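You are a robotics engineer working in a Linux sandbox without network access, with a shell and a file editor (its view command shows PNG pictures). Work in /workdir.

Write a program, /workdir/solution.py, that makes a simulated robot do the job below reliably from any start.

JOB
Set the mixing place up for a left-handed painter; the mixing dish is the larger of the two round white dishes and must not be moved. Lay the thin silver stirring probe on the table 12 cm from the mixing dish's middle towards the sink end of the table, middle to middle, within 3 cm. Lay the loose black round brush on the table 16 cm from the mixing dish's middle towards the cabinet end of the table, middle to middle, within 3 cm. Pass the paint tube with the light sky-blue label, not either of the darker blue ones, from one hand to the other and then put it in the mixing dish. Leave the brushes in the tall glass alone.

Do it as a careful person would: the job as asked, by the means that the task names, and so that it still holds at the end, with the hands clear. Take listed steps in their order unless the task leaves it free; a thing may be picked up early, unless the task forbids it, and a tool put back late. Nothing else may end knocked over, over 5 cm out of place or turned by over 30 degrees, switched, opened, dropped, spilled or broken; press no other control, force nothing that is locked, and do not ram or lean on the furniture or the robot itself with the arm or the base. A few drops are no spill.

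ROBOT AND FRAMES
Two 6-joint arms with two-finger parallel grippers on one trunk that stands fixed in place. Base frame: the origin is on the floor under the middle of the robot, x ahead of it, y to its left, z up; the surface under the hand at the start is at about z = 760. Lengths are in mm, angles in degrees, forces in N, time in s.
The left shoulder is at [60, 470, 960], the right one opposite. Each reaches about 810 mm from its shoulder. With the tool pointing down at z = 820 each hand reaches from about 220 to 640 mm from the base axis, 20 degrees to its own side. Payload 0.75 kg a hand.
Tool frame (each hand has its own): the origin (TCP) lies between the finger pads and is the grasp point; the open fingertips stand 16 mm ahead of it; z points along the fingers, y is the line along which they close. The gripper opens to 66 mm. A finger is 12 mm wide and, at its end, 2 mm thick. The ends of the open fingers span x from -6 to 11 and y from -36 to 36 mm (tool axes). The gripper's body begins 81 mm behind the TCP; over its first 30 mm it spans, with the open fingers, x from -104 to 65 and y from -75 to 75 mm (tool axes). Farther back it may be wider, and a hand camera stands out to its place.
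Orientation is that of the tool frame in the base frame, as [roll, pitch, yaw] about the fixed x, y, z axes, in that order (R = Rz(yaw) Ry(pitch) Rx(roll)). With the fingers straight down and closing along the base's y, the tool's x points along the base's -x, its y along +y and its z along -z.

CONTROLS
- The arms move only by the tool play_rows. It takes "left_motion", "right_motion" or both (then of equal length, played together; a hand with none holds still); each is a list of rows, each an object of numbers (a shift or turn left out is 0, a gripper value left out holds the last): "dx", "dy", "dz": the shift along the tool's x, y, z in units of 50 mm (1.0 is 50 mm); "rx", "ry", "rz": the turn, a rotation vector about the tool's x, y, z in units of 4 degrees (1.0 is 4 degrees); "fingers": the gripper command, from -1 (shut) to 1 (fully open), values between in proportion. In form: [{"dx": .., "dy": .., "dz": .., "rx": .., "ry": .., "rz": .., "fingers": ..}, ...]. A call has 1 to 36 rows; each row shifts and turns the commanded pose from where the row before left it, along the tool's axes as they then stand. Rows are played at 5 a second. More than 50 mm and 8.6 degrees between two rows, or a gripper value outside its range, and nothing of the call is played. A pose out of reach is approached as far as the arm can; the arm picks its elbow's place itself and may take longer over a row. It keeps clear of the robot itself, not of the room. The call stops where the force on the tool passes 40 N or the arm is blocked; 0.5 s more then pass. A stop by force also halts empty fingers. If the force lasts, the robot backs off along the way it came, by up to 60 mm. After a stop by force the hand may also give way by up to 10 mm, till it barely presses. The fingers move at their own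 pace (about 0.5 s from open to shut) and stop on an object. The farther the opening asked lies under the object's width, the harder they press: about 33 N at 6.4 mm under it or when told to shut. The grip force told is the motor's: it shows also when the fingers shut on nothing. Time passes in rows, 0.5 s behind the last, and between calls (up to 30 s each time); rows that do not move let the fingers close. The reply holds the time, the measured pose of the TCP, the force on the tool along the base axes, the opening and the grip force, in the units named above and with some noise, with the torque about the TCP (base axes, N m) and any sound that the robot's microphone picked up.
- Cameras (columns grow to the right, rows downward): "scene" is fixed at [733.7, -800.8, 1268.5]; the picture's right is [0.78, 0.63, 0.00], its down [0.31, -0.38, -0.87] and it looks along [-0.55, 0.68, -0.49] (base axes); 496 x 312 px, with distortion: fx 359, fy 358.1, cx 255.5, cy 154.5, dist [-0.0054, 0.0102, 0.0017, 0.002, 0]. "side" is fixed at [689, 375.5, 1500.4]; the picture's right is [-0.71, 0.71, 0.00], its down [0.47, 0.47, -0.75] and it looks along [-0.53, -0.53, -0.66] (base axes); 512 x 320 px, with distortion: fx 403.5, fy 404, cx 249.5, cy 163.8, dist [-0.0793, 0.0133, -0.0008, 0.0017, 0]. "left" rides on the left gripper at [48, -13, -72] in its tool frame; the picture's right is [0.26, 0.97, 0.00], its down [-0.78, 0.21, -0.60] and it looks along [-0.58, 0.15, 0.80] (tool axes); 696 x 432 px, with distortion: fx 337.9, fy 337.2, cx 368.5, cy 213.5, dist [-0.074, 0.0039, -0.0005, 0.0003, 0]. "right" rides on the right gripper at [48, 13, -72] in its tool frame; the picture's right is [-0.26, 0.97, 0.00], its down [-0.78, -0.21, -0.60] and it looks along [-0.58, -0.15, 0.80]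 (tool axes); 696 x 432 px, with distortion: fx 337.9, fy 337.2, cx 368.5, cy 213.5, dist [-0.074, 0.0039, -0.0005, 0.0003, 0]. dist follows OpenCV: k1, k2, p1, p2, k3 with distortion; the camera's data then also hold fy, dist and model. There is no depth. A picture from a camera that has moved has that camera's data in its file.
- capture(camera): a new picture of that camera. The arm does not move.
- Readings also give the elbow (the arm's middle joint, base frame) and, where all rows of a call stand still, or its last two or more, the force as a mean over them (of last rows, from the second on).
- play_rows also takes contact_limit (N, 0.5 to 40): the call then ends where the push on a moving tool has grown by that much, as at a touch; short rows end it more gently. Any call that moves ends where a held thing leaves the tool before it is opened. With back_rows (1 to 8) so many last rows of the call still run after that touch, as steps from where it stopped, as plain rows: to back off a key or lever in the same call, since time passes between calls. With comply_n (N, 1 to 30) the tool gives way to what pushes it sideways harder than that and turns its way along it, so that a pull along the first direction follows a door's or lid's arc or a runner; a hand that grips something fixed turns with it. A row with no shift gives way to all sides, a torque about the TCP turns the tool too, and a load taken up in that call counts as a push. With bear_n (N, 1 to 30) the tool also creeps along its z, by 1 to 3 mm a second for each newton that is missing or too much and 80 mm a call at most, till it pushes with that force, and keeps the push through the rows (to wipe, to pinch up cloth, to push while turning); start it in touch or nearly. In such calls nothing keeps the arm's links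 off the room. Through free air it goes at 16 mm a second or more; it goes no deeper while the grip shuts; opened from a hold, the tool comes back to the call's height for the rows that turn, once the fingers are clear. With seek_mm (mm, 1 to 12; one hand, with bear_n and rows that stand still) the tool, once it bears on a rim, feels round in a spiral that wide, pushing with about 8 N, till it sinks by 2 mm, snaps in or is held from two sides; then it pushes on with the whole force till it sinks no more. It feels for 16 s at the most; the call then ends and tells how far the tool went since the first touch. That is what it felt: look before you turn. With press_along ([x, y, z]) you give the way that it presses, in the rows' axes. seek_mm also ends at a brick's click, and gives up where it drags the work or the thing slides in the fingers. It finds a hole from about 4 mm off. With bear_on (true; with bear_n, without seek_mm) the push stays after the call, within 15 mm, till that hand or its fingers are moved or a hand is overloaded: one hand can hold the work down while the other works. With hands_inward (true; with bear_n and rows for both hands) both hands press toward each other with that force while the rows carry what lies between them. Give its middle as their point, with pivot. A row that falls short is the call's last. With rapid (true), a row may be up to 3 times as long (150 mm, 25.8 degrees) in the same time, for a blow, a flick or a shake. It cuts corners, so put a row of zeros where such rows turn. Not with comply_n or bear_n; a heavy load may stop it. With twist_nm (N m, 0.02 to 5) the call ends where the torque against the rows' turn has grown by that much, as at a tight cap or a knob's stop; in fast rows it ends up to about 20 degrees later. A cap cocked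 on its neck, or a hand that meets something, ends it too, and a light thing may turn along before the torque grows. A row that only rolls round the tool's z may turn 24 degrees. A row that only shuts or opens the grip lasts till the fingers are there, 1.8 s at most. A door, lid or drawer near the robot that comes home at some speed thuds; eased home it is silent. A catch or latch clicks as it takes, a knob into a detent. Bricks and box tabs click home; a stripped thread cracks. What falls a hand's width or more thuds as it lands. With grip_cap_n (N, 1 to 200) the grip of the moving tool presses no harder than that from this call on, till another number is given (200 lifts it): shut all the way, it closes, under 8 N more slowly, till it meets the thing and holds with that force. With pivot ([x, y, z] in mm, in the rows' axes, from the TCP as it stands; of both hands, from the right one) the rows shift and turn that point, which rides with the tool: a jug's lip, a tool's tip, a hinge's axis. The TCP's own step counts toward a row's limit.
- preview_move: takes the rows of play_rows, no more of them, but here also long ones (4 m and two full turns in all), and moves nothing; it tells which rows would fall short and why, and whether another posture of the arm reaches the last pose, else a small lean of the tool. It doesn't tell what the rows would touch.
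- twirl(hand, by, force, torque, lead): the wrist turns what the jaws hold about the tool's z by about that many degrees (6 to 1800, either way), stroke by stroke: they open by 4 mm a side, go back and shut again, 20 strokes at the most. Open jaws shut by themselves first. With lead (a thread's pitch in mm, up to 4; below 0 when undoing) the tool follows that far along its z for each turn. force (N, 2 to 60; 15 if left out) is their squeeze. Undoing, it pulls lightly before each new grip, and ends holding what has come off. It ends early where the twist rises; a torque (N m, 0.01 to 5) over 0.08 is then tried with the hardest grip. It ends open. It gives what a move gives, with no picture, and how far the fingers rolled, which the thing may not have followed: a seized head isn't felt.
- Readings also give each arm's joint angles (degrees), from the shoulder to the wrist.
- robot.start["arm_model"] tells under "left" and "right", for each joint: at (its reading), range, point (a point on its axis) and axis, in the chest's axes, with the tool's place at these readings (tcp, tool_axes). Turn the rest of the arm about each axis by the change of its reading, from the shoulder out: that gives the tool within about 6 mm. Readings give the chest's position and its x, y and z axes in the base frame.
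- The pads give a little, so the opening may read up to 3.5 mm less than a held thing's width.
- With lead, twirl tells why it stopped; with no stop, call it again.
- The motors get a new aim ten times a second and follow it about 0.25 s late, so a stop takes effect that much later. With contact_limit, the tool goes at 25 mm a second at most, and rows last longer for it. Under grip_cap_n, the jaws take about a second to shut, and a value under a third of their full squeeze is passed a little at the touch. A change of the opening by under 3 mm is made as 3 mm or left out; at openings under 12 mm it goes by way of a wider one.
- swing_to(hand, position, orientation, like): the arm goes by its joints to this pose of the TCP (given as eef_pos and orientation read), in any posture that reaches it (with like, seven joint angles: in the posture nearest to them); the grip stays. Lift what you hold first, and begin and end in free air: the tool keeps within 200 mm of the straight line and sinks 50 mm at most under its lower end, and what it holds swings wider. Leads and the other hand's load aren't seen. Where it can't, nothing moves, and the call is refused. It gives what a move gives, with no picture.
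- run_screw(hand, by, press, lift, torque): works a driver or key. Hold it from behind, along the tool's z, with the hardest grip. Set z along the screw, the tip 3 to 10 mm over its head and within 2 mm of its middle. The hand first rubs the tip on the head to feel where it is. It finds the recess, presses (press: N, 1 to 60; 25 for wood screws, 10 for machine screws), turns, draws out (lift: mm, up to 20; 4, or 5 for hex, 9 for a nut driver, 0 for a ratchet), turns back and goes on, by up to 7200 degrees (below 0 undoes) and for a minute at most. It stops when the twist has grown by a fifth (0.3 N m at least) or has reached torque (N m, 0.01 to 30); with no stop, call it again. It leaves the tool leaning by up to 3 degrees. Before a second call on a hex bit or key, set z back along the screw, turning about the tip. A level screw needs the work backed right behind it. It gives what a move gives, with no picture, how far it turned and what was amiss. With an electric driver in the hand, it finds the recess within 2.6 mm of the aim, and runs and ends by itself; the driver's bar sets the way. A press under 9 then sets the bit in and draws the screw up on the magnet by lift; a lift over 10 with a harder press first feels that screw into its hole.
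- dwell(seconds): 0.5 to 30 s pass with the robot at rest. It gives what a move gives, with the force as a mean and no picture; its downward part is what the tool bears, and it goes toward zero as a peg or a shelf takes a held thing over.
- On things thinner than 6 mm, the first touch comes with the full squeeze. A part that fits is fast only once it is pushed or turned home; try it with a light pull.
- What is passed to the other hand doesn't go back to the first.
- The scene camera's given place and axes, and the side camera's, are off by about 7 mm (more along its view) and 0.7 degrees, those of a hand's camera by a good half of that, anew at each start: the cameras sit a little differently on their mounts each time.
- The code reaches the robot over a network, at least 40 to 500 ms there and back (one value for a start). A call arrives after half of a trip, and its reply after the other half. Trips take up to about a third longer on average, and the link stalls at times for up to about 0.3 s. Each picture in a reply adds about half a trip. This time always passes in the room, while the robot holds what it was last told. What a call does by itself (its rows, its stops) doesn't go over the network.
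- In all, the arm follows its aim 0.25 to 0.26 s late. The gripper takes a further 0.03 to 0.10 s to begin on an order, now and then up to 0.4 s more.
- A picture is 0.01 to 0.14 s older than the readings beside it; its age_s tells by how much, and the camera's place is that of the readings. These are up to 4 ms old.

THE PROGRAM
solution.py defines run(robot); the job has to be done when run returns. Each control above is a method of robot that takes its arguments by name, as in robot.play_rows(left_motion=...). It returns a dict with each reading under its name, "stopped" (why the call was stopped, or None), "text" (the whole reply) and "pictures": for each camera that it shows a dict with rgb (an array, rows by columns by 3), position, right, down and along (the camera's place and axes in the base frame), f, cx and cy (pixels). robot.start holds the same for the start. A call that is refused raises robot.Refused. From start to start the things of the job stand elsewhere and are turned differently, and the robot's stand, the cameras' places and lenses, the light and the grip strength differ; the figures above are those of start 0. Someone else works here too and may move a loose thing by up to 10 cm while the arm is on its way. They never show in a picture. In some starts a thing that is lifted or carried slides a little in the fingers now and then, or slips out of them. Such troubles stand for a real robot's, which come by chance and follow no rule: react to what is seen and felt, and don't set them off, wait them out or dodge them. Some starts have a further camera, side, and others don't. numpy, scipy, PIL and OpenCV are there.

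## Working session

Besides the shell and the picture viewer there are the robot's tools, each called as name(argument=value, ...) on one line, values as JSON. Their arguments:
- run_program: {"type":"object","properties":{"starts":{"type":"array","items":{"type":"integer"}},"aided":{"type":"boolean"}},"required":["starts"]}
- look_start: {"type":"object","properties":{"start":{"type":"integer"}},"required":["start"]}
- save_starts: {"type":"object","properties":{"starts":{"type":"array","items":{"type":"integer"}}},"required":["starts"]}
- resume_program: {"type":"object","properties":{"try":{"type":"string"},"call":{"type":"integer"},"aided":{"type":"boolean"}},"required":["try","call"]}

Start 0 reads:
t: 0.0
left_eef_pos: [289.9, 0.8, 1044.6]
left_orientation: [179.4, -0.4, 179.9]
left_ft_force: [0.6, -0.2, 0.6]
left_wrist_torque: [0.07, 0.01, 0.02]
left_finger_gap: 66.0
left_finger_force: 0.0
left_joint angles: [63.9, 40.8, 0.0, 30.6, 0.1, 109.4, 63.7]
left_elbow: [166.1, 253.9, 1148.0]
right_eef_pos: [316.4, -379.4, 1093.6]
right_orientation: [180.0, -0.3, 180.0]
right_ft_force: [0.1, 0.5, 0.9]
right_wrist_torque: [-0.03, 0.09, 0.01]
right_finger_gap: 66.0
right_finger_force: 0.0
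right_joint angles: [19.4, -16.1, 0.0, 100.6, 0.1, 95.8, 19.4]
right_elbow: [36.1, -479.1, 1265.2]
chest position: [0.1, -0.1, 960.0]
chest axes: [[1.0, 0.0, 0.0], [0.0, 1.0, 0.0], [0.0, 0.0, 1.0]]
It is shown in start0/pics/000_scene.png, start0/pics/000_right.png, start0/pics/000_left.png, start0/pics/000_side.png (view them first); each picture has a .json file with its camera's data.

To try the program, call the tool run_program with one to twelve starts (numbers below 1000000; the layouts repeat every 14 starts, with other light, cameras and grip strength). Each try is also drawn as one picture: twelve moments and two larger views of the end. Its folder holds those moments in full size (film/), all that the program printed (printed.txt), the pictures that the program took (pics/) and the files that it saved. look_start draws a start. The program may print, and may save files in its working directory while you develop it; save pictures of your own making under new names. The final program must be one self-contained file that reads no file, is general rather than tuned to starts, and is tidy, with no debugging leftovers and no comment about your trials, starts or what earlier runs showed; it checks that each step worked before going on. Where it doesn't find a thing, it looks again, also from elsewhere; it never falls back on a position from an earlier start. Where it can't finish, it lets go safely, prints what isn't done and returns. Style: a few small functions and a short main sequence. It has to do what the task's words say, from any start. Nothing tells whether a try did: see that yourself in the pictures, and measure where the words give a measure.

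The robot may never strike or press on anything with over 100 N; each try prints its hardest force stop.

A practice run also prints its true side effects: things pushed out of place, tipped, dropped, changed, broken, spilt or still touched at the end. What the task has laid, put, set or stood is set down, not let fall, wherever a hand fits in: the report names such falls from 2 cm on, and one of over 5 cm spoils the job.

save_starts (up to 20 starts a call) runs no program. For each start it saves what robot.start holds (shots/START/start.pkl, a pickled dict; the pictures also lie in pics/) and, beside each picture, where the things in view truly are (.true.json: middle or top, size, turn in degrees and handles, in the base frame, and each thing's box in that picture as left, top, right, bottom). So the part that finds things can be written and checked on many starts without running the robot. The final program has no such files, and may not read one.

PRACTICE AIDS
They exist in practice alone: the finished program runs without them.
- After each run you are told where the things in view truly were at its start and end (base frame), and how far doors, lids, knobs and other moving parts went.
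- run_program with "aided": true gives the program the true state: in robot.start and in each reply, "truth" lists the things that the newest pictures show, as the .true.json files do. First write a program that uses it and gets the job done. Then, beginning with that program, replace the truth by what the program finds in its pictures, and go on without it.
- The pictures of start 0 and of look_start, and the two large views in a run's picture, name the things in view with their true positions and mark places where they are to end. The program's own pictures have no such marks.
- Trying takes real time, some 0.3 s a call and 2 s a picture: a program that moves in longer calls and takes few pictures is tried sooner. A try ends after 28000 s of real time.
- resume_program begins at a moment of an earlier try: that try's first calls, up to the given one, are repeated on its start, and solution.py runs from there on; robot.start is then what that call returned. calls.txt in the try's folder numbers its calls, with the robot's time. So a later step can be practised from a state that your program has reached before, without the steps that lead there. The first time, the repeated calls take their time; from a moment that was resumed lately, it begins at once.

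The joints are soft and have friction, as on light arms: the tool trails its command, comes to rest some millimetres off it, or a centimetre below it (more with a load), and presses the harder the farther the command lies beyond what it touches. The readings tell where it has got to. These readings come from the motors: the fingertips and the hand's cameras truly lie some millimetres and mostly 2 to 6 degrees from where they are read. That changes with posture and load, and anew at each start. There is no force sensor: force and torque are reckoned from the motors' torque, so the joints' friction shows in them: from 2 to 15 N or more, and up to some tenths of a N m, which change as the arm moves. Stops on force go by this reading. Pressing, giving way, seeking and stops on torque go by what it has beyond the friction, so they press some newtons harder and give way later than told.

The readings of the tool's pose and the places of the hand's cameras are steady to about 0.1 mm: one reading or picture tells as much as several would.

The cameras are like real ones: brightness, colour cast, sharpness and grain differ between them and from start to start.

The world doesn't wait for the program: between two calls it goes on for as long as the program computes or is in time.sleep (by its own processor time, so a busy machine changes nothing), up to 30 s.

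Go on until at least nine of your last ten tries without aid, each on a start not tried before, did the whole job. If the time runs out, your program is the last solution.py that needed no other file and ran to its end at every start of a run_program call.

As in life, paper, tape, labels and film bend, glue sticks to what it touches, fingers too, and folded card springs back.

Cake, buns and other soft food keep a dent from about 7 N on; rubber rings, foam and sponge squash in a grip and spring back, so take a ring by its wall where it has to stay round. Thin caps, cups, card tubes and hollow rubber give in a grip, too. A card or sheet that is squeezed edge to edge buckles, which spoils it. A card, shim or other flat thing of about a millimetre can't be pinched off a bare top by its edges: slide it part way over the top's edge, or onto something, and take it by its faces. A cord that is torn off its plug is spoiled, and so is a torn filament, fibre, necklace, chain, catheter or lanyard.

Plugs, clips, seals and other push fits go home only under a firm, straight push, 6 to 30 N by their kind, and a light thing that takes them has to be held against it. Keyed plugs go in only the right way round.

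```bash
cd /workdir; ls -laR . | head -50; for f in start0/pics/*.json; do echo $f; cat $f; echo; done; nproc; free -g; python3 -c "import cv2, scipy, numpy, sys; print(cv2.__version__, scipy.__version__, numpy.__version__, sys.version)"; pip list 2>/dev/null
```

```text
.:
total 16
drwxr-xr-x  4 agent agent 4096 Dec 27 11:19 .
drwxr-xr-x 22 root  root  4096 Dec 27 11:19 ..
drwxr-xr-x  2 agent agent 4096 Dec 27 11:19 pics
drwxr-xr-x  3 agent agent 4096 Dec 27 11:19 start0

./pics:
total 8
drwxr-xr-x 2 agent agent 4096 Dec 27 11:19 .
drwxr-xr-x 4 agent agent 4096 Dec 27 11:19 ..

./start0:
total 12
drwxr-xr-x 3 agent agent 4096 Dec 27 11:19 .
drwxr-xr-x 4 agent agent 4096 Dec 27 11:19 ..
drwxr-xr-x 2 agent agent 4096 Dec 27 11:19 pics

./start0/pics:
total 1284
drwxr-xr-x 2 agent agent   4096 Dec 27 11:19 .
drwxr-xr-x 3 agent agent   4096 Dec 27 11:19 ..
-rw-r--r-- 1 agent agent    271 Jan  1  1970 000_left.json
-rw-r--r-- 1 agent agent 343138 Jan  1  1970 000_left.png
-rw-r--r-- 1 agent agent    277 Jan  1  1970 000_right.json
-rw-r--r-- 1 agent agent 428650 Jan  1  1970 000_right.png
-rw-r--r-- 1 agent agent    272 Jan  1  1970 000_scene.json
-rw-r--r-- 1 agent agent 226832 Jan  1  1970 000_scene.png
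-rw-r--r-- 1 agent agent    274 Jan  1  1970 000_side.json
-rw-r--r-- 1 agent agent 286579 Jan  1  1970 000_side.png
start0/pics/000_left.json
{"position": [241.5, -12.8, 1116.8], "right": [-0.2545, 0.967, 0.013], "down": [0.7809, 0.1976, 0.5926], "along": [0.5704, 0.161, -0.8054], "f": 337.9, "cx": 368.5, "cy": 213.5, "fy": 337.2, "dist": [-0.074, 0.0039, -0.0005, 0.0003, 0], "model": "radial", "age_s": 0.034}
start0/pics/000_right.json
{"position": [267.9, -367.1, 1166.6], "right": [0.2558, 0.9667, -0.0006], "down": [0.7789, -0.2057, 0.5924], "along": [0.5725, -0.1521, -0.8057], "f": 337.9, "cx": 368.5, "cy": 213.5, "fy": 337.2, "dist": [-0.074, 0.0039, -0.0005, 0.0003, 0], "model": "radial", "age_s": 0.027}
start0/pics/000_scene.json
{"position": [733.7, -800.8, 1268.5], "right": [0.7759, 0.6308, 0.0], "down": [0.309, -0.3801, -0.8718], "along": [-0.5499, 0.6764, -0.4899], "f": 359.0, "cx": 255.5, "cy": 154.5, "fy": 358.1, "dist": [-0.0054, 0.0102, 0.0017, 0.002, 0], "model": "radial", "age_s": 0.075}
start0/pics/000_side.json
{"position": [689.0, 375.5, 1500.4], "right": [-0.7064, 0.7078, 0.0], "down": [0.4674, 0.4664, -0.751], "along": [-0.5316, -0.5305, -0.6603], "f": 403.5, "cx": 249.5, "cy": 163.8, "fy": 404.0, "dist": [-0.0793, 0.0133, -0.0008, 0.0017, 0], "model": "radial", "age_s": 0.124}
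2
               total        used        free      shared  buff/cache   available
Mem:               3           0           3           0           0           3
Swap:              0           0           0
4.12.0 1.16.1 2.3.5 3.13.15 (main, Aug  5 2026, 12:25:43) [GCC 15.3.0]
```

View /workdir/start0/pics/000_scene.png

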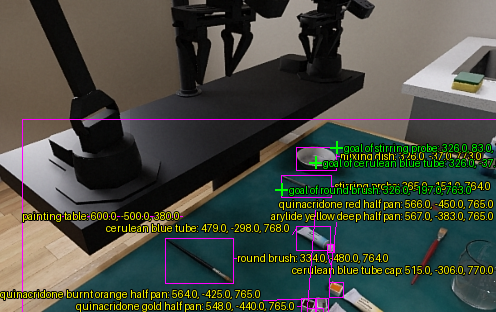

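View /workdir/start0/pics/000_right.png

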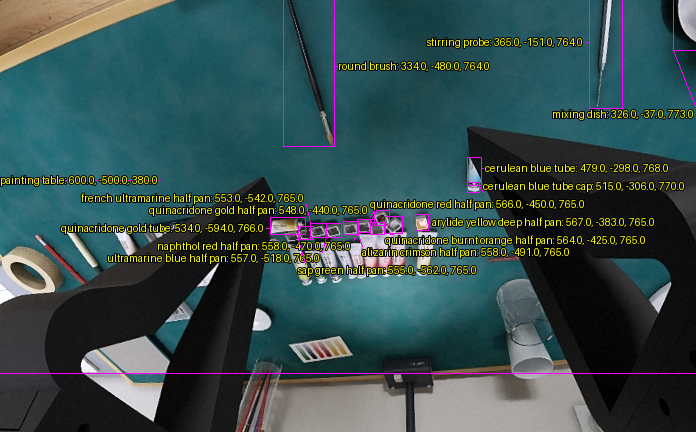

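View /workdir/start0/pics/000_left.png

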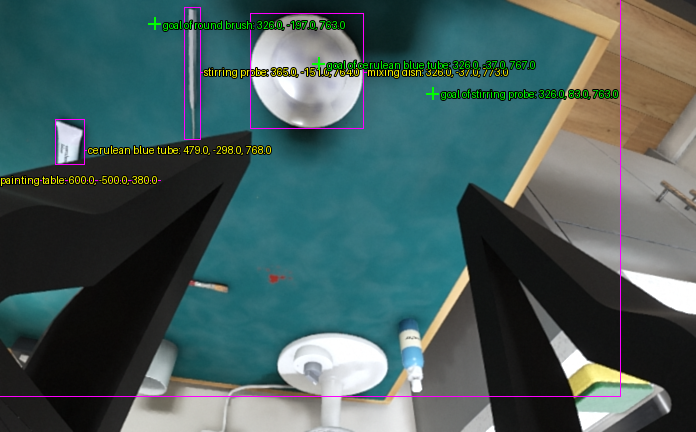

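View /workdir/start0/pics/000_side.png

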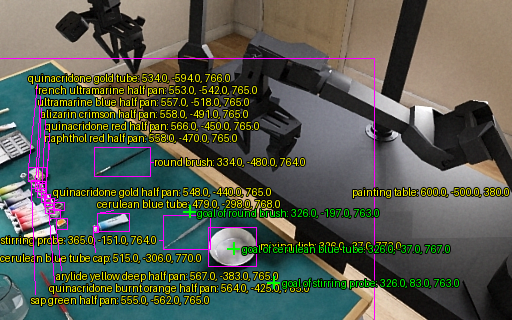

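save_starts(starts=[0,1,2,3,4,5,6,7,8,9,10,11,12,13,14,15,16,17,18,19])

```text
shots/0: start.pkl, pics/000_scene.true.json, pics/000_right.true.json, pics/000_left.true.json, pics/000_side.true.json
shots/1: start.pkl, pics/000_scene.true.json, pics/000_right.true.json, pics/000_left.true.json, pics/000_side.true.json
shots/2: start.pkl, pics/000_scene.true.json, pics/000_right.true.json, pics/000_left.true.json, pics/000_side.true.json
shots/3: start.pkl, pics/000_scene.true.json, pics/000_right.true.json, pics/000_left.true.json, pics/000_side.true.json
shots/4: start.pkl, pics/000_scene.true.json, pics/000_right.true.json, pics/000_left.true.json, pics/000_side.true.json
shots/5: start.pkl, pics/000_scene.true.json, pics/000_right.true.json, pics/000_left.true.json, pics/000_side.true.json
shots/6: start.pkl, pics/000_scene.true.json, pics/000_right.true.json, pics/000_left.true.json, pics/000_side.true.json
shots/7: start.pkl, pics/000_scene.true.json, pics/000_right.true.json, pics/000_left.true.json, pics/000_side.true.json
shots/8: start.pkl, pics/000_scene.true.json, pics/000_right.true.json, pics/000_left.true.json, pics/000_side.true.json
shots/9: start.pkl, pics/000_scene.true.json, pics/000_right.true.json, pics/000_left.true.json, pics/000_side.true.json
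shots/10: start.pkl, pics/000_scene.true.json, pics/000_right.true.json, pics/000_left.true.json, pics/000_side.true.json
shots/11: start.pkl, pics/000_scene.true.json, pics/000_right.true.json, pics/000_left.true.json, pics/000_side.true.json
shots/12: start.pkl, pics/000_scene.true.json, pics/000_right.true.json, pics/000_left.true.json, pics/000_side.true.json
shots/13: start.pkl, pics/000_scene.true.json, pics/000_right.true.json, pics/000_left.true.json, pics/000_side.true.json
shots/14: start.pkl, pics/000_scene.true.json, pics/000_right.true.json, pics/000_left.true.json, pics/000_side.true.json
shots/15: start.pkl, pics/000_scene.true.json, pics/000_right.true.json, pics/000_left.true.json, pics/000_side.true.json
shots/16: start.pkl, pics/000_scene.true.json, pics/000_right.true.json, pics/000_left.true.json, pics/000_side.true.json
shots/17: start.pkl, pics/000_scene.true.json, pics/000_right.true.json, pics/000_left.true.json, pics/000_side.true.json
shots/18: start.pkl, pics/000_scene.true.json, pics/000_right.true.json, pics/000_left.true.json, pics/000_side.true.json
shots/19: start.pkl, pics/000_scene.true.json, pics/000_right.true.json, pics/000_left.true.json, pics/000_side.true.json
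```

```bash
cd /workdir; ls shots/0 shots/0/pics; cat shots/0/pics/000_right.true.json; echo; python3 -c "
import pickle
s=pickle.load(open('shots/0/start.pkl','rb'))
for k,v in s.items():
    if k=='pictures':
        for c,p in v.items(): print(c,{a:(b if a!='rgb' else b.shape) for a,b in p.items()})
    else: print(k,repr(v))
"
```

```text
shots/0:
pics
start.pkl

shots/0/pics:
000_left.json
000_left.png
000_left.true.json
000_right.json
000_right.png
000_right.true.json
000_scene.json
000_scene.png
000_scene.true.json
000_side.json
000_side.png
000_side.true.json
{"time_s": 0.0, "things": [{"name": "stirring probe", "centre": [365.0, -151.0, 764.0], "size": [140.0, 6.0, 7.0], "yaw": 0.0, "tilt": 0, "foot_top_z": [760.0, 767.0], "box": [589, -28, 622, 108]}, {"name": "painting table", "centre": [600.0, -500.0, 380.0], "size": [1500.0, 800.0, 760.0], "yaw": -90.0, "tilt": 0, "foot_top_z": [0.0, 760.0], "box": [-9, -17, 747, 373]}, {"name": "round brush", "centre": [334.0, -480.0, 764.0], "size": [182.0, 8.0, 8.0], "yaw": 0.0, "tilt": 1, "foot_top_z": [758.0, 770.0], "box": [283, -10, 334, 146]}, {"name": "cerulean blue tube", "centre": [479.0, -298.0, 768.0], "size": [29.0, 19.0, 77.0], "yaw": -102.0, "tilt": 86, "foot_top_z": [756.0, 780.0], "box": [467, 157, 481, 185]}, {"name": "mixing dish", "centre": [326.0, -37.0, 773.0], "size": [104.0, 101.0, 25.0], "yaw": -90.0, "tilt": 0, "foot_top_z": [760.0, 785.0], "box": [673, -27, 747, 50]}, {"name": "cerulean blue tube cap", "centre": [515.0, -306.0, 770.0], "size": [16.0, 16.0, 8.0], "yaw": -102.0, "tilt": 86, "foot_top_z": [762.0, 779.0], "box": [467, 182, 479, 192]}, {"name": "quinacridone gold half pan", "centre": [548.0, -440.0, 765.0], "size": [19.0, 16.0, 10.0], "yaw": 12.0, "tilt": 0, "foot_top_z": [760.0, 770.0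], "box": [374, 210, 389, 225]}, {"name": "arylide yellow deep half pan", "centre": [567.0, -383.0, 765.0], "size": [19.0, 16.0, 10.0], "yaw": 4.0, "tilt": 0, "foot_top_z": [760.0, 770.0], "box": [415, 214, 428, 230]}, {"name": "quinacridone burnt orange half pan", "centre": [564.0, -425.0, 765.0], "size": [19.0, 16.0, 10.0], "yaw": -55.0, "tilt": 0, "foot_top_z": [760.0, 770.0], "box": [385, 216, 402, 233]}, {"name": "naphthol red half pan", "centre": [558.0, -470.0, 765.0], "size": [19.0, 16.0, 10.0], "yaw": -92.0, "tilt": 0, "foot_top_z": [760.0, 770.0], "box": [357, 219, 370, 232]}, {"name": "quinacridone red half pan", "centre": [566.0, -450.0, 765.0], "size": [19.0, 16.0, 10.0], "yaw": -98.0, "tilt": 0, "foot_top_z": [760.0, 770.0], "box": [370, 222, 384, 234]}, {"name": "alizarin crimson half pan", "centre": [558.0, -491.0, 765.0], "size": [19.0, 16.0, 10.0], "yaw": -91.0, "tilt": 0, "foot_top_z": [760.0, 770.0], "box": [343, 221, 358, 234]}, {"name": "ultramarine blue half pan", "centre": [557.0, -518.0, 765.0], "size": [19.0, 16.0, 10.0], "yaw": -84.0, "tilt": 0, "foot_top_z": [760.0, 770.0], "box": [326, 223, 341, 237]}, {"name": "french ultramarine half pan", "centre": [553.0, -542.0, 765.0], "size": [19.0, 16.0, 10.0], "yaw": -84.0, "tilt": 0, "foot_top_z": [760.0, 770.0], "box": [310, 223, 326, 237]}, {"name": "quinacridone gold tube", "centre": [534.0, -594.0, 766.0], "size": [29.0, 19.0, 77.0], "yaw": 3.0, "tilt": 82, "foot_top_z": [751.0, 781.0], "box": [270, 217, 305, 234]}, {"name": "sap green half pan", "centre": [555.0, -562.0, 765.0], "size": [19.0, 16.0, 10.0], "yaw": -92.0, "tilt": 0, "foot_top_z": [760.0, 770.0], "box": [298, 226, 313, 239]}]}
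stopped None
text 't: 0.0\nleft_eef_pos: [289.9, 0.8, 1044.6]\nleft_orientation: [179.4, -0.4, 179.9]\nleft_ft_force: [0.6, -0.2, 0.6]\nleft_wrist_torque: [0.07, 0.01, 0.02]\nleft_finger_gap: 66.0\nleft_finger_force: 0.0\nleft_joint angles: [63.9, 40.8, 0.0, 30.6, 0.1, 109.4, 63.7]\nleft_elbow: [166.1, 253.9, 1148.0]\nright_eef_pos: [316.4, -379.4, 1093.6]\nright_orientation: [180.0, -0.3, 180.0]\nright_ft_force: [0.1, 0.5, 0.9]\nright_wrist_torque: [-0.03, 0.09, 0.01]\nright_finger_gap: 66.0\nright_finger_force: 0.0\nright_joint angles: [19.4, -16.1, 0.0, 100.6, 0.1, 95.8, 19.4]\nright_elbow: [36.1, -479.1, 1265.2]\nchest position: [0.1, -0.1, 960.0]\nchest axes: [[1.0, 0.0, 0.0], [0.0, 1.0, 0.0], [0.0, 0.0, 1.0]]'
t 0.0
left_eef_pos [289.9, 0.8, 1044.6]
left_orientation [179.4, -0.4, 179.9]
left_ft_force [0.6, -0.2, 0.6]
left_wrist_torque [0.07, 0.01, 0.02]
left_finger_gap 66.0
left_finger_force 0.0
left_joint angles [63.9, 40.8, 0.0, 30.6, 0.1, 109.4, 63.7]
left_elbow [166.1, 253.9, 1148.0]
right_eef_pos [316.4, -379.4, 1093.6]
right_orientation [180.0, -0.3, 180.0]
right_ft_force [0.1, 0.5, 0.9]
right_wrist_torque [-0.03, 0.09, 0.01]
right_finger_gap 66.0
right_finger_force 0.0
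right_joint angles [19.4, -16.1, 0.0, 100.6, 0.1, 95.8, 19.4]
right_elbow [36.1, -479.1, 1265.2]
chest position [0.1, -0.1, 960.0]
chest axes [[1.0, 0.0, 0.0], [0.0, 1.0, 0.0], [0.0, 0.0, 1.0]]
scene {'position': array([ 733.7, -800.8, 1268.5]), 'right': array([0.7759, 0.6308, 0.    ]), 'down': array([ 0.309 , -0.3801, -0.8718]), 'along': array([-0.5499,  0.6764, -0.4899]), 'f': 359.0, 'cx': 255.5, 'cy': 154.5, 'fy': 358.1, 'dist': array([-0.0054,  0.0102,  0.0017,  0.002 ,  0.    ]), 'model': 'radial', 'age_s': 0.075, 'rgb': (312, 496, 3)}
right {'position': array([ 267.9, -367.1, 1166.6]), 'right': array([ 2.558e-01,  9.667e-01, -6.000e-04]), 'down': array([ 0.7789, -0.2057,  0.5924]), 'along': array([ 0.5725, -0.1521, -0.8057]), 'f': 337.9, 'cx': 368.5, 'cy': 213.5, 'fy': 337.2, 'dist': array([-0.074 ,  0.0039, -0.0005,  0.0003,  0.    ]), 'model': 'radial', 'age_s': 0.027, 'rgb': (432, 696, 3)}
left {'position': array([ 241.5,  -12.8, 1116.8]), 'right': array([-0.2545,  0.967 ,  0.013 ]), 'down': array([0.7809, 0.1976, 0.5926]), 'along': array([ 0.5704,  0.161 , -0.8054]), 'f': 337.9, 'cx': 368.5, 'cy': 213.5, 'fy': 337.2, 'dist': array([-0.074 ,  0.0039, -0.0005,  0.0003,  0.    ]), 'model': 'radial', 'age_s': 0.034, 'rgb': (432, 696, 3)}
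side {'position': array([ 689. ,  375.5, 1500.4]), 'right': array([-0.7064,  0.7078,  0.    ]), 'down': array([ 0.4674,  0.4664, -0.751 ]), 'along': array([-0.5316, -0.5305, -0.6603]), 'f': 403.5, 'cx': 249.5, 'cy': 163.8, 'fy': 404.0, 'dist': array([-0.0793,  0.0133, -0.0008,  0.0017,  0.    ]), 'model': 'radial', 'age_s': 0.124, 'rgb': (320, 512, 3)}
arm_model {'left': {'at': [63.86, 40.76, 0.0, 30.62, 0.15, 109.37, 63.75], 'range': [[-175.0, 175.0], [-104.0, 70.0], [0.0, 0.0], [2.0, 178.0], [-175.0, 175.0], [-105.0, 126.0], [-175.0, 175.0]], 'point': [[60.0, 470.0, -48.0], [60.0, 470.0, 0.0], [60.0, 470.0, 0.0], [166.2, 253.7, 188.4], [249.7, 83.6, 252.2], [291.4, -1.5, 284.2], [290.6, -0.4, 179.4]], 'axis': [[0.0, 0.0, -1.0], [0.8977, 0.4406, 0.0], [0.0, 0.0, 0.0], [0.8977, 0.4406, 0.0], [-0.4176, 0.8507, -0.3193], [0.8981, 0.4399, -0.0024], [0.0079, -0.0106, 0.9999]], 'slides': [False, False, False, False, False, False, False], 'tcp': [289.9, 0.6, 84.4], 'tool_axes': [[-1.0, 0.0019, 0.0071], [0.002, 0.9999, 0.0106], [-0.0071, 0.0106, -0.9999]]}, 'right': {'at': [19.38, -16.08, 0.0, 100.6, 0.09, 95.77, 19.36], 'range': [[-175.0, 175.0], [-104.0, 70.0], [0.0, 0.0], [2.0, 178.0], [-175.0, 175.0], [-105.0, 126.0], [-175.0, 175.0]], 'point': [[60.0, -470.0, -48.1], [60.0, -470.0, 0.0], [60.0, -470.0, 0.0], [35.6, -478.6, 304.8], [223.4, -412.5, 323.9], [317.3, -379.5, 333.4], [316.7, -379.5, 228.7]], 'axis': [[0.0, 0.0, 1.0], [-0.3319, 0.9433, 0.0], [0.0, 0.0, 0.0], [-0.3319, 0.9433, 0.0], [0.939, 0.3304, 0.0956], [-0.332, 0.9433, 0.0016], [-0.0052, -0.0001, -1.0]], 'slides': [False, False, False, False, False, False, False], 'tcp': [316.3, -379.5, 133.7], 'tool_axes': [[-1.0, 0.0002, 0.0044], [0.0002, 1.0, -0.0001], [-0.0044, -0.0001, -1.0]]}}
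```

```bash
cd /workdir; mkdir -p dev view; cat > dev/summ.py <<'E'
import pickle, json, glob, sys
for i in range(20):
    s=pickle.load(open(f'shots/{i}/start.pkl','rb'))
    th={}
    for f in glob.glob(f'shots/{i}/pics/*.true.json'):
        for t in json.load(open(f))['things']: th[t['name']]=t
    print('==',i,list(s['pictures']), 'L',s['left_eef_pos'],s['left_orientation'],'R',s['right_eef_pos'],s['right_orientation'], s['chest position'], s['arm_model']['left']['point'][1], s['arm_model']['right']['point'][1])
    print('   scene',s['pictures']['scene']['position'],s['pictures']['scene']['along'],s['pictures']['scene']['rgb'].shape, s['pictures']['left']['rgb'].shape, s['pictures']['left']['f'])
    for n,t in th.items():
        if 'half pan' in n: continue
        print('   ',n,t['centre'],t['size'],t['yaw'],t['tilt'])
E
python3 dev/summ.py
```

```text
== 0 ['scene', 'right', 'left', 'side'] L [289.9, 0.8, 1044.6] [179.4, -0.4, 179.9] R [316.4, -379.4, 1093.6] [180.0, -0.3, 180.0] [0.1, -0.1, 960.0] [60.0, 470.0, 0.0] [60.0, -470.0, 0.0]
   scene [ 733.7 -800.8 1268.5] [-0.5499  0.6764 -0.4899] (312, 496, 3) (432, 696, 3) 337.9
    stirring probe [365.0, -151.0, 764.0] [140.0, 6.0, 7.0] 0.0 0
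    painting table [600.0, -500.0, 380.0] [1500.0, 800.0, 760.0] -90.0 0
    round brush [334.0, -480.0, 764.0] [182.0, 8.0, 8.0] 0.0 1
    cerulean blue tube [479.0, -298.0, 768.0] [29.0, 19.0, 77.0] -102.0 86
    mixing dish [326.0, -37.0, 773.0] [104.0, 101.0, 25.0] -90.0 0
    cerulean blue tube cap [515.0, -306.0, 770.0] [16.0, 16.0, 8.0] -102.0 86
    quinacridone gold tube [534.0, -594.0, 766.0] [29.0, 19.0, 77.0] 3.0 82
== 1 ['scene', 'right', 'left', 'side'] L [353.8, -2.2, 968.2] [179.2, -0.5, 179.9] R [333.3, -334.0, 1100.9] [-179.7, -0.4, -179.9] [0.0, 0.1, 960.0] [60.0, 470.0, 0.0] [60.0, -470.0, 0.0]
   scene [ 295.2 -878.1 1209.7] [ 0.1005  0.908  -0.4067] (312, 496, 3) (432, 696, 3) 337.9
    stirring probe [423.0, -211.0, 764.0] [140.0, 6.0, 7.0] 0.0 0
    painting table [600.0, -450.0, 380.0] [1500.0, 800.0, 760.0] -90.0 0
    round brush [431.0, -389.0, 764.0] [182.0, 8.0, 8.0] 0.0 1
    cerulean blue tube [406.0, -281.0, 768.0] [29.0, 19.0, 77.0] 106.0 86
    mixing dish [429.0, -56.0, 773.0] [104.0, 101.0, 25.0] -90.0 0
    cerulean blue tube cap [370.0, -292.0, 770.0] [16.0, 16.0, 8.0] 106.0 86
    flat brush [666.0, -150.0, 764.0] [181.0, 12.0, 9.0] 88.0 1Traceback (most recent call last):
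  File "/workdir/dev/summ.py", line 11, in <module>
    print('   ',n,t['centre'],t['size'],t['yaw'],t['tilt'])
                              ~^^^^^^^^
KeyError: 'size'
```

```bash
cd /workdir; cat > dev/mont.py <<'E'
import pickle, cv2, numpy as np, sys
def tile(ims,cols,w,h):
    rows=(len(ims)+cols-1)//cols
    out=np.zeros((rows*h,cols*w,3),np.uint8)
    for k,(im,lab) in enumerate(ims):
        im=cv2.resize(im,(w,h),interpolation=cv2.INTER_AREA).copy()
        cv2.putText(im,str(lab),(5,18),0,0.6,(255,255,0),2)
        out[k//cols*h:(k//cols+1)*h,k%cols*w:(k%cols+1)*w]=im
    return out
if __name__=='__main__':
    for cam in ['scene','left','right']:
        ims=[(pickle.load(open(f'shots/{i}/start.pkl','rb'))['pictures'][cam]['rgb'],i) for i in range(16)]
        cv2.imwrite(f'view/m_{cam}.png',tile(ims,4,496,312)[...,::-1])
E
python3 dev/mont.py
```

```text
(no output)
```

```bash
cd /workdir; sed -i "s/print('   ',n,t\['centre'\].*/print('   ',n,t.get('centre'),t.get('size'),t.get('yaw'),t.get('tilt'), '' if 'size' in t else t)/" dev/summ.py; python3 dev/summ.py | head -190
```

```text
== 0 ['scene', 'right', 'left', 'side'] L [289.9, 0.8, 1044.6] [179.4, -0.4, 179.9] R [316.4, -379.4, 1093.6] [180.0, -0.3, 180.0] [0.1, -0.1, 960.0] [60.0, 470.0, 0.0] [60.0, -470.0, 0.0]
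   scene [ 733.7 -800.8 1268.5] [-0.5499  0.6764 -0.4899] (312, 496, 3) (432, 696, 3) 337.9
    stirring probe [365.0, -151.0, 764.0] [140.0, 6.0, 7.0] 0.0 0 
    painting table [600.0, -500.0, 380.0] [1500.0, 800.0, 760.0] -90.0 0 
    round brush [334.0, -480.0, 764.0] [182.0, 8.0, 8.0] 0.0 1 
    cerulean blue tube [479.0, -298.0, 768.0] [29.0, 19.0, 77.0] -102.0 86 
    mixing dish [326.0, -37.0, 773.0] [104.0, 101.0, 25.0] -90.0 0 
    cerulean blue tube cap [515.0, -306.0, 770.0] [16.0, 16.0, 8.0] -102.0 86 
    quinacridone gold tube [534.0, -594.0, 766.0] [29.0, 19.0, 77.0] 3.0 82 
== 1 ['scene', 'right', 'left', 'side'] L [353.8, -2.2, 968.2] [179.2, -0.5, 179.9] R [333.3, -334.0, 1100.9] [-179.7, -0.4, -179.9] [0.0, 0.1, 960.0] [60.0, 470.0, 0.0] [60.0, -470.0, 0.0]
   scene [ 295.2 -878.1 1209.7] [ 0.1005  0.908  -0.4067] (312, 496, 3) (432, 696, 3) 337.9
    stirring probe [423.0, -211.0, 764.0] [140.0, 6.0, 7.0] 0.0 0 
    painting table [600.0, -450.0, 380.0] [1500.0, 800.0, 760.0] -90.0 0 
    round brush [431.0, -389.0, 764.0] [182.0, 8.0, 8.0] 0.0 1 
    cerulean blue tube [406.0, -281.0, 768.0] [29.0, 19.0, 77.0] 106.0 86 
    mixing dish [429.0, -56.0, 773.0] [104.0, 101.0, 25.0] -90.0 0 
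    cerulean blue tube cap [370.0, -292.0, 770.0] [16.0, 16.0, 8.0] 106.0 86 
    flat brush [666.0, -150.0, 764.0] [181.0, 12.0, 9.0] 88.0 1 
    mister button [695.0, 240.0, 871.0] None None None {'name': 'mister button', 'centre': [695.0, 240.0, 871.0], 'moves': 'slides', 'axis': [0.0, 0.0, -1.0], 'now': -0.0, 'shut_open': [0.0, 6.0], 'box': [491, 394, 506, 409]}
== 2 ['scene', 'right', 'left', 'side'] L [345.7, 76.1, 999.0] [179.4, -0.5, 179.8] R [375.5, -375.0, 1053.9] [-180.0, -0.5, -179.9] [-0.2, 0.0, 960.1] [60.0, 470.0, 0.0] [60.0, -470.0, 0.0]
   scene [ 747.3 -755.4 1202.1] [-0.5243  0.7456 -0.4114] (312, 496, 3) (432, 696, 3) 337.9
    stirring probe [506.0, -148.0, 764.0] [140.0, 6.0, 7.0] 0.0 0 
    painting table [600.0, -500.0, 380.0] [1500.0, 800.0, 760.0] -90.0 0 
    round brush [384.0, -376.0, 764.0] [182.0, 8.0, 8.0] 0.0 1 
    cerulean blue tube [390.0, -284.0, 768.0] [29.0, 19.0, 77.0] -30.0 86 
    mixing dish [321.0, 8.0, 773.0] [104.0, 101.0, 25.0] -90.0 0 
    cerulean blue tube cap [409.0, -252.0, 770.0] [16.0, 16.0, 8.0] -30.0 86 
    quinacridone burnt orange tube [617.0, -428.0, 768.0] [29.0, 19.0, 79.0] -97.0 86 
    arylide yellow deep tube [624.0, -386.0, 768.0] [29.0, 19.0, 78.0] -105.0 85 
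== 3 ['scene', 'right', 'left', 'side'] L [352.1, 33.7, 1019.7] [179.2, -0.5, 179.8] R [426.4, -411.5, 1060.0] [-179.9, -0.5, -180.0] [-0.2, -0.2, 960.2] [60.0, 470.0, 0.0] [60.0, -470.0, 0.0]
   scene [ 867.4  464.  1217.6] [-0.6587 -0.6602 -0.3609] (312, 496, 3) (432, 696, 3) 337.9
    stirring probe [468.0, -179.0, 764.0] [140.0, 6.0, 7.0] 0.0 0 
    painting table [650.0, -550.0, 380.0] [1500.0, 800.0, 760.0] -90.0 0 
    round brush [425.0, -472.0, 764.0] [182.0, 8.0, 8.0] 0.0 1 
    cerulean blue tube [401.0, -543.0, 768.0] [29.0, 19.0, 77.0] -156.0 86 
    mixing dish [416.0, -44.0, 773.0] [104.0, 101.0, 25.0] -90.0 0 
    cerulean blue tube cap [416.0, -577.0, 770.0] [16.0, 16.0, 8.0] -156.0 86 
    arylide yellow deep tube [674.0, -437.0, 768.0] [29.0, 19.0, 78.0] -105.0 85 
    quinacridone burnt orange tube [667.0, -478.0, 768.0] [29.0, 19.0, 79.0] -97.0 86 
    quinacridone red tube [664.0, -500.0, 768.0] [29.0, 19.0, 78.0] -97.0 86 
== 4 ['scene', 'right', 'left', 'side'] L [350.3, 51.1, 970.5] [179.3, -0.4, 179.9] R [449.4, -336.4, 992.4] [-179.9, -0.5, 180.0] [0.2, -0.0, 960.0] [60.0, 470.0, 0.0] [60.0, -470.0, 0.0]
   scene [  540.3 -1264.1  1385.4] [-0.1966  0.8791 -0.4342] (312, 496, 3) (432, 696, 3) 337.9
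    stirring probe [411.0, -276.0, 764.0] [140.0, 6.0, 7.0] 0.0 0 
    painting table [600.0, -500.0, 380.0] [1500.0, 800.0, 760.0] -90.0 0 
    round brush [372.0, -516.0, 764.0] [182.0, 8.0, 8.0] 0.0 1 
    cerulean blue tube [375.0, -444.0, 768.0] [29.0, 19.0, 77.0] 176.0 86 
    mixing dish [476.0, 36.0, 773.0] [104.0, 101.0, 25.0] -90.0 0 
    cerulean blue tube cap [372.0, -481.0, 770.0] [16.0, 16.0, 8.0] 176.0 86 
    arylide yellow deep tube [624.0, -386.0, 768.0] [29.0, 19.0, 78.0] -105.0 85 
    quinacridone burnt orange tube [617.0, -428.0, 768.0] [29.0, 19.0, 79.0] -97.0 86 
    quinacridone red tube [614.0, -450.0, 768.0] [29.0, 19.0, 78.0] -97.0 86 
    naphthol red tube [612.0, -472.0, 768.0] [29.0, 19.0, 78.0] -96.0 86 
== 5 ['scene', 'right', 'left', 'side'] L [287.1, -38.2, 968.8] [179.2, -0.4, 179.9] R [378.2, -390.9, 1024.0] [-179.9, -0.5, -179.9] [-0.0, 0.2, 960.1] [60.0, 470.0, 0.0] [60.0, -470.0, 0.0]
   scene [ 803.6  462.9 1269.3] [-0.5827 -0.6948 -0.4216] (312, 496, 3) (432, 696, 3) 337.9
    stirring probe [464.0, -267.0, 763.0] [140.0, 6.0, 7.0] 1.0 90 
    painting table [650.0, -550.0, 380.0] [1500.0, 800.0, 760.0] -90.0 0 
    round brush [450.0, -429.0, 764.0] [182.0, 8.0, 8.0] 0.0 1 
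    cerulean blue tube [455.0, -318.0, 768.0] [29.0, 19.0, 77.0] -12.0 86 
    mixing dish [411.0, -99.0, 773.0] [104.0, 101.0, 25.0] -90.0 0 
    cerulean blue tube cap [463.0, -282.0, 770.0] [16.0, 16.0, 8.0] -12.0 86 
    arylide yellow deep tube [674.0, -436.0, 768.0] [29.0, 19.0, 78.0] -105.0 85 
    quinacridone burnt orange tube [667.0, -478.0, 768.0] [29.0, 19.0, 79.0] -97.0 86 
== 6 ['scene', 'right', 'left', 'side'] L [347.4, 67.3, 970.3] [179.5, -0.4, 179.8] R [435.5, -374.6, 1038.1] [-179.7, -0.4, -179.9] [-0.1, 0.1, 959.9] [60.0, 470.0, 0.0] [60.0, -470.0, 0.0]
   scene [ 339.2 -860.6 1054.5] [-0.0421  0.9761 -0.2132] (312, 496, 3) (432, 696, 3) 337.9
    stirring probe [379.0, -201.0, 764.0] [140.0, 6.0, 7.0] 0.0 0 
    painting table [600.0, -500.0, 380.0] [1500.0, 800.0, 760.0] -90.0 0 
    round brush [363.0, -330.0, 764.0] [182.0, 8.0, 8.0] 0.0 1 
    cerulean blue tube [450.0, -258.0, 768.0] [29.0, 19.0, 77.0] -112.0 86 
    mixing dish [365.0, 30.0, 773.0] [104.0, 101.0, 25.0] -90.0 0 
    cerulean blue tube cap [485.0, -272.0, 770.0] [16.0, 16.0, 8.0] -112.0 86 
    arylide yellow deep tube [624.0, -387.0, 768.0] [29.0, 19.0, 78.0] -105.0 85 
    quinacridone burnt orange tube [617.0, -428.0, 768.0] [29.0, 19.0, 79.0] -97.0 86 
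    quinacridone red tube [614.0, -450.0, 768.0] [29.0, 19.0, 78.0] -97.0 86 
== 7 ['scene', 'right', 'left', 'side'] L [353.9, -5.0, 968.9] [179.2, -0.4, 179.9] R [302.5, -384.1, 1059.1] [-179.8, -0.3, -179.9] [0.1, 0.0, 960.0] [60.0, 470.0, 0.0] [60.0, -470.0, 0.0]
   scene [  736.8 -1213.   1161.5] [-0.3777  0.8938 -0.2418] (312, 496, 3) (432, 696, 3) 337.9
    stirring probe [475.0, -252.0, 764.0] [140.0, 6.0, 7.0] 0.0 0 
    painting table [650.0, -550.0, 380.0] [1500.0, 800.0, 760.0] -90.0 0 
    round brush [355.0, -450.0, 764.0] [182.0, 8.0, 8.0] 0.0 1 
    cerulean blue tube [259.0, -382.0, 768.0] [29.0, 19.0, 77.0] 79.0 86 
    mixing dish [464.0, -80.0, 773.0] [104.0, 101.0, 25.0] -90.0 0 
    cerulean blue tube cap [223.0, -375.0, 770.0] [16.0, 16.0, 8.0] 79.0 86 
    mister button [745.0, 140.0, 871.0] None None None {'name': 'mister button', 'centre': [745.0, 140.0, 871.0], 'moves': 'slides', 'axis': [0.0, 0.0, -1.0], 'now': -0.0, 'shut_open': [0.0, 6.0], 'box': [391, 440, 404, 456]}
    mister pump head [745.0, 140.0, 813.0] [22.0, 22.0, 93.0] -90.0 0 
    sponge [620.0, 347.0, 926.0] None None None {'name': 'sponge', 'centre': [620.0, 347.0, 926.0], 'corners': [[650.0, 303.0, 913.0], [650.0, 392.0, 913.0], [590.0, 392.0, 913.0], [590.0, 303.0, 939.0]], 'top_z': 942.0}
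== 8 ['scene', 'right', 'left', 'side'] L [352.3, 35.5, 969.7] [179.3, -0.4, 179.9] R [397.7, -282.4, 994.9] [-179.7, -0.6, -179.9] [0.0, 0.0, 960.1] [60.0, 470.0, 0.0] [60.0, -470.0, 0.0]
   scene [-347.4 -468.5 1089.2] [ 0.8167  0.5279 -0.2329] (312, 496, 3) (432, 696, 3) 337.9
    stirring probe [464.0, -165.0, 764.0] [140.0, 6.0, 7.0] 0.0 0 
    painting table [600.0, -500.0, 380.0] [1500.0, 800.0, 760.0] -90.0 0 
    round brush [455.0, -315.0, 764.0] [182.0, 8.0, 8.0] 0.0 1 
    cerulean blue tube [325.0, -292.0, 768.0] [29.0, 19.0, 77.0] -155.0 86 
    mixing dish [374.0, 24.0, 773.0] [104.0, 101.0, 25.0] -90.0 0 
    cerulean blue tube cap [341.0, -325.0, 770.0] [16.0, 16.0, 8.0] -155.0 86 
    arylide yellow deep tube [624.0, -387.0, 768.0] [29.0, 19.0, 78.0] -105.0 85 
    quinacridone burnt orange tube [617.0, -428.0, 768.0] [29.0, 19.0, 79.0] -97.0 86 
    quinacridone red tube [614.0, -450.0, 768.0] [29.0, 19.0, 78.0] -97.0 86 
    flat brush [666.0, -200.0, 764.0] [181.0, 12.0, 9.0] 88.0 1 
    arylide yellow deep tube cap [660.0, -396.0, 771.0] [16.0, 16.0, 8.0] -105.0 85 
== 9 ['scene', 'right', 'left', 'side'] L [354.0, -11.3, 969.5] [179.4, -0.4, 180.0] R [312.3, -396.4, 1045.5] [-179.8, -0.3, -179.9] [0.1, -0.1, 960.0] [60.0, 470.0, 0.0] [60.0, -470.0, 0.0]
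   scene [ 277.8 -962.1 1159.9] [ 0.1189  0.9215 -0.3698] (312, 496, 3) (432, 696, 3) 337.9
    stirring probe [471.0, -238.0, 764.0] [140.0, 6.0, 7.0] 0.0 0 
    painting table [600.0, -500.0, 380.0] [1500.0, 800.0, 760.0] -90.0 0 
    round brush [423.0, -471.0, 764.0] [182.0, 8.0, 8.0] 0.0 1 
    cerulean blue tube [228.0, -363.0, 768.0] [29.0, 19.0, 77.0] 123.0 86 
    mixing dish [371.0, -80.0, 773.0] [104.0, 101.0, 25.0] -90.0 0 
    cerulean blue tube cap [197.0, -383.0, 770.0] [16.0, 16.0, 8.0] 123.0 86 
    quinacridone gold tube [534.0, -594.0, 766.0] [29.0, 19.0, 77.0] 3.0 82 
== 10 ['scene', 'right', 'left', 'side'] L [350.1, 52.5, 969.5] [179.3, -0.5, 179.9] R [351.1, -288.2, 1011.5] [-179.7, -0.5, -179.9] [-0.1, -0.2, 960.2] [60.0, 470.0, 0.0] [60.0, -470.0, 0.0]
   scene [ 536.3 -758.3 1214.7] [-0.3893  0.818  -0.4234] (312, 496, 3) (432, 696, 3) 337.9
    stirring probe [335.0, -187.0, 764.0] [140.0, 6.0, 7.0] 0.0 0 
    painting table [600.0, -500.0, 380.0] [1500.0, 800.0, 760.0] -90.0 0 
    round brush [335.0, -280.0, 764.0] [182.0, 8.0, 8.0] 0.0 1 
    cerulean blue tube [228.0, -332.0, 768.0] [29.0, 19.0, 77.0] 47.0 86 
    mixing dish [315.0, 18.0, 773.0] [104.0, 101.0, 25.0] -90.0 0 
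    cerulean blue tube cap [201.0, -307.0, 770.0] [16.0, 16.0, 8.0] 47.0 86 
    arylide yellow deep tube [624.0, -387.0, 768.0] [29.0, 19.0, 78.0] -105.0 85 
    mister button [695.0, 190.0, 871.0] None None None {'name': 'mister button', 'centre': [695.0, 190.0, 871.0], 'moves': 'slides', 'axis': [0.0, 0.0, -1.0], 'now': -0.0, 'shut_open': [0.0, 6.0], 'box': [411, 401, 425, 418]}
    quinacridone burnt orange tube [617.0, -428.0, 768.0] [29.0, 19.0, 79.0] -97.0 86 
    mister pump head [695.0, 190.0, 813.0] [22.0, 22.0, 93.0] -90.0 0 
== 11 ['scene', 'right', 'left', 'side'] L [342.4, 91.4, 1023.7] [179.3, -0.5, 179.9] R [381.7, -170.7, 971.1] [-179.5, -0.5, -179.9] [-0.0, -0.3, 959.8] [60.0, 470.0, 0.0] [60.0, -470.0, 0.0]
   scene [ 139.9 -747.1 1226.2] [ 0.2165  0.8676 -0.4477] (312, 496, 3) (432, 696, 3) 337.9
    stirring probe [443.0, -167.0, 764.0] [140.0, 6.0, 7.0] 0.0 0 
    painting table [600.0, -400.0, 380.0] [1500.0, 800.0, 760.0] -90.0 0 
    round brush [350.0, -217.0, 764.0] [182.0, 8.0, 8.0] 0.0 1 
    cerulean blue tube [249.0, -298.0, 768.0] [29.0, 19.0, 77.0] 35.0 86 
    mixing dish [435.0, 69.0, 773.0] [104.0, 101.0, 25.0] -90.0 0 
    cerulean blue tube cap [227.0, -268.0, 770.0] [16.0, 16.0, 8.0] 35.0 86 
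    arylide yellow deep tube [624.0, -287.0, 768.0] [29.0, 19.0, 78.0] -105.0 85 
    quinacridone burnt orange tube [617.0, -328.0, 768.0] [29.0, 19.0, 79.0] -97.0 86 
    quinacridone red tube [614.0, -350.0, 768.0] [29.0, 19.0, 78.0] -97.0 86 
    flat brush [666.0, -100.0, 764.0] [181.0, 12.0, 9.0] 88.0 1 
== 12 ['scene', 'right', 'left', 'side'] L [342.2, 90.9, 993.6] [179.4, -0.6, -180.0] R [370.7, -268.2, 1031.8] [-179.7, -0.4, -180.0] [-0.1, 0.2, 960.0] [60.0, 470.0, 0.0] [60.0, -470.0, 0.0]
   scene [ 755.8  878.6 1384.4] [-0.4313 -0.7939 -0.4286] (312, 496, 3) (432, 696, 3) 337.9
    stirring probe [422.0, -149.0, 764.0] [140.0, 6.0, 7.0] 0.0 0 
    painting table [600.0, -450.0, 380.0] [1500.0, 800.0, 760.0] -90.0 0 
    round brush [315.0, -251.0, 764.0] [182.0, 8.0, 8.0] 0.0 1 
    cerulean blue tube [287.0, -193.0, 768.0] [29.0, 19.0, 77.0] 157.0 86 
    mixing dish [418.0, 53.0, 773.0] [104.0, 101.0, 25.0] -90.0 0 
    cerulean blue tube cap [272.0, -228.0, 770.0] [16.0, 16.0, 8.0] 157.0 86 
    arylide yellow deep tube [624.0, -336.0, 768.0] [29.0, 19.0, 78.0] -105.0 85 
    quinacridone burnt orange tube [617.0, -378.0, 768.0] [29.0, 19.0, 79.0] -97.0 86 
    quinacridone red tube [614.0, -400.0, 768.0] [29.0, 19.0, 78.0] -97.0 86 
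== 13 ['scene', 'right', 'left', 'side'] L [289.5, 19.0, 1038.0] [179.2, -0.4, 179.9] R [390.3, -332.2, 1062.0] [-179.9, -0.5, -179.9] [-0.1, 0.0, 960.2] [60.0, 470.0, 0.0] [60.0, -470.0, 0.0]
   scene [ 251.9  672.  1218.9] [ 0.1087 -0.9236 -0.3676] (312, 496, 3) (432, 696, 3) 337.9
    stirring probe [397.0, -260.0, 764.0] [140.0, 6.0, 7.0] 0.0 0 
    painting table [650.0, -500.0, 380.0] [1500.0, 800.0, 760.0] -90.0 0 
    round brush [330.0, -523.0, 764.0] [182.0, 8.0, 8.0] 0.0 1 
    cerulean blue tube [484.0, -254.0, 768.0] [29.0, 19.0, 77.0] -14.0 86 
    mixing dish [468.0, -2.0, 773.0] [104.0, 101.0, 25.0] -90.0 0 
    cerulean blue tube cap [493.0, -218.0, 770.0] [16.0, 16.0, 8.0] -14.0 86 
    arylide yellow deep tube [674.0, -386.0, 768.0] [29.0, 19.0, 78.0] -105.0 85 
    quinacridone burnt orange tube [667.0, -428.0, 768.0] [29.0, 19.0, 79.0] -97.0 86 
    quinacridone red tube [664.0, -450.0, 768.0] [29.0, 19.0, 78.0] -97.0 86 
== 14 ['scene', 'right', 'left', 'side'] L [353.7, 13.9, 993.5] [179.4, -0.5, 179.9] R [333.4, -354.6, 1013.7] [-179.8, -0.5, -179.9] [-0.0, -0.1, 960.0] [60.0, 470.0, 0.0] [60.0, -470.0, 0.0]
   scene [ 289.4 -931.5 1246.7] [ 0.0142  0.8871 -0.4614] (312, 496, 3) (432, 696, 3) 337.9
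    stirring probe [365.0, -151.0, 764.0] [140.0, 6.0, 7.0] 0.0 0 
    painting table [600.0, -500.0, 380.0] [1500.0, 800.0, 760.0] -90.0 0 
    round brush [334.0, -480.0, 764.0] [182.0, 8.0, 8.0] 0.0 1 
    cerulean blue tube [479.0, -298.0, 768.0] [29.0, 19.0, 77.0] -102.0 86 
    mixing dish [326.0, -37.0, 773.0] [104.0, 101.0, 25.0] -90.0 0 
    cerulean blue tube cap [515.0, -306.0, 770.0] [16.0, 16.0, 8.0] -102.0 86 
    quinacridone burnt orange tube [617.0, -428.0, 768.0] [29.0, 19.0, 79.0] -97.0 86 
    arylide yellow deep tube [624.0, -386.0, 768.0] [29.0, 19.0, 78.0] -105.0 85 
== 15 ['scene', 'right', 'left', 'side'] L [354.1, -2.3, 968.2] [179.2, -0.5, 179.9] R [373.9, -307.1, 1027.6] [-179.7, -0.4, -179.9] [0.1, 0.0, 960.0] [60.0, 470.0, 0.0] [60.0, -470.0, 0.0]
   scene [ 395.6  646.6 1227.7] [-0.1218 -0.9176 -0.3784] (312, 496, 3) (432, 696, 3) 337.9
    stirring probe [423.0, -211.0, 764.0] [140.0, 6.0, 7.0] 0.0 0 
    painting table [600.0, -450.0, 380.0] [1500.0, 800.0, 760.0] -90.0 0 
    round brush [431.0, -389.0, 764.0] [182.0, 8.0, 8.0] 0.0 1 
    cerulean blue tube [406.0, -281.0, 768.0] [29.0, 19.0, 77.0] 106.0 86 
    mixing dish [429.0, -56.0, 773.0] [104.0, 101.0, 25.0] -90.0 0 
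    cerulean blue tube cap [370.0, -292.0, 770.0] [16.0, 16.0, 8.0] 106.0 86 
    arylide yellow deep tube [624.0, -337.0, 768.0] [29.0, 19.0, 78.0] -105.0 85 
    quinacridone burnt orange tube [617.0, -378.0, 768.0] [29.0, 19.0, 79.0] -97.0 86 
    quinacridone red tube [614.0, -400.0, 768.0] [29.0, 19.0, 78.0] -97.0 86 
== 16 ['scene', 'right', 'left', 'side'] L [345.9, 73.5, 1003.1] [179.3, -0.5, 179.9] R [420.0, -324.2, 992.3] [-180.0, -0.6, -179.9] [0.1, 0.1, 959.9] [60.0, 470.0, 0.0] [60.0, -470.0, 0.0]
   scene [ 105.3 -871.5 1079.3] [ 0.2818  0.929  -0.2399] (312, 496, 3) (432, 696, 3) 337.9
    stirring probe [506.0, -148.0, 764.0] [140.0, 6.0, 7.0] 0.0 0 
    painting table [600.0, -500.0, 380.0] [1500.0, 800.0, 760.0] -90.0 0 
    round brush [384.0, -376.0, 764.0] [182.0, 8.0, 8.0] 0.0 1 
    cerulean blue tube [390.0, -284.0, 768.0] [29.0, 19.0, 77.0] -30.0 86 
    mixing dish [321.0, 8.0, 773.0] [104.0, 101.0, 25.0] -90.0 0 
    cerulean blue tube cap [409.0, -252.0, 770.0] [16.0, 16.0, 8.0] -30.0 86 
    arylide yellow deep tube [624.0, -386.0, 768.0] [29.0, 19.0, 78.0] -105.0 85 
    quinacridone burnt orange tube [617.0, -428.0, 768.0] [29.0, 19.0, 79.0] -97.0 86 
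    quinacridone red tube [614.0, -450.0, 768.0] [29.0, 19.0, 78.0] -97.0 86 
== 17 ['scene', 'right', 'left', 'side'] L [289.2, -12.9, 969.6] [179.2, -0.4, 179.9] R [314.1, -349.8, 1021.9] [-179.9, -0.4, -180.0] [-0.1, -0.1, 960.0] [60.0, 470.0, 0.0] [60.0, -470.0, 0.0]
   scene [ 837.6  512.9 1138.6] [-0.638  -0.7266 -0.2548] (312, 496, 3) (432, 696, 3) 337.9
    stirring probe [468.0, -179.0, 764.0] [140.0, 6.0, 7.0] 0.0 0 
    painting table [650.0, -550.0, 380.0] [1500.0, 800.0, 760.0] -90.0 0 
    round brush [425.0, -472.0, 764.0] [182.0, 8.0, 8.0] 0.0 1 
    cerulean blue tube [402.0, -543.0, 768.0] [29.0, 19.0, 77.0] -156.0 86 
```

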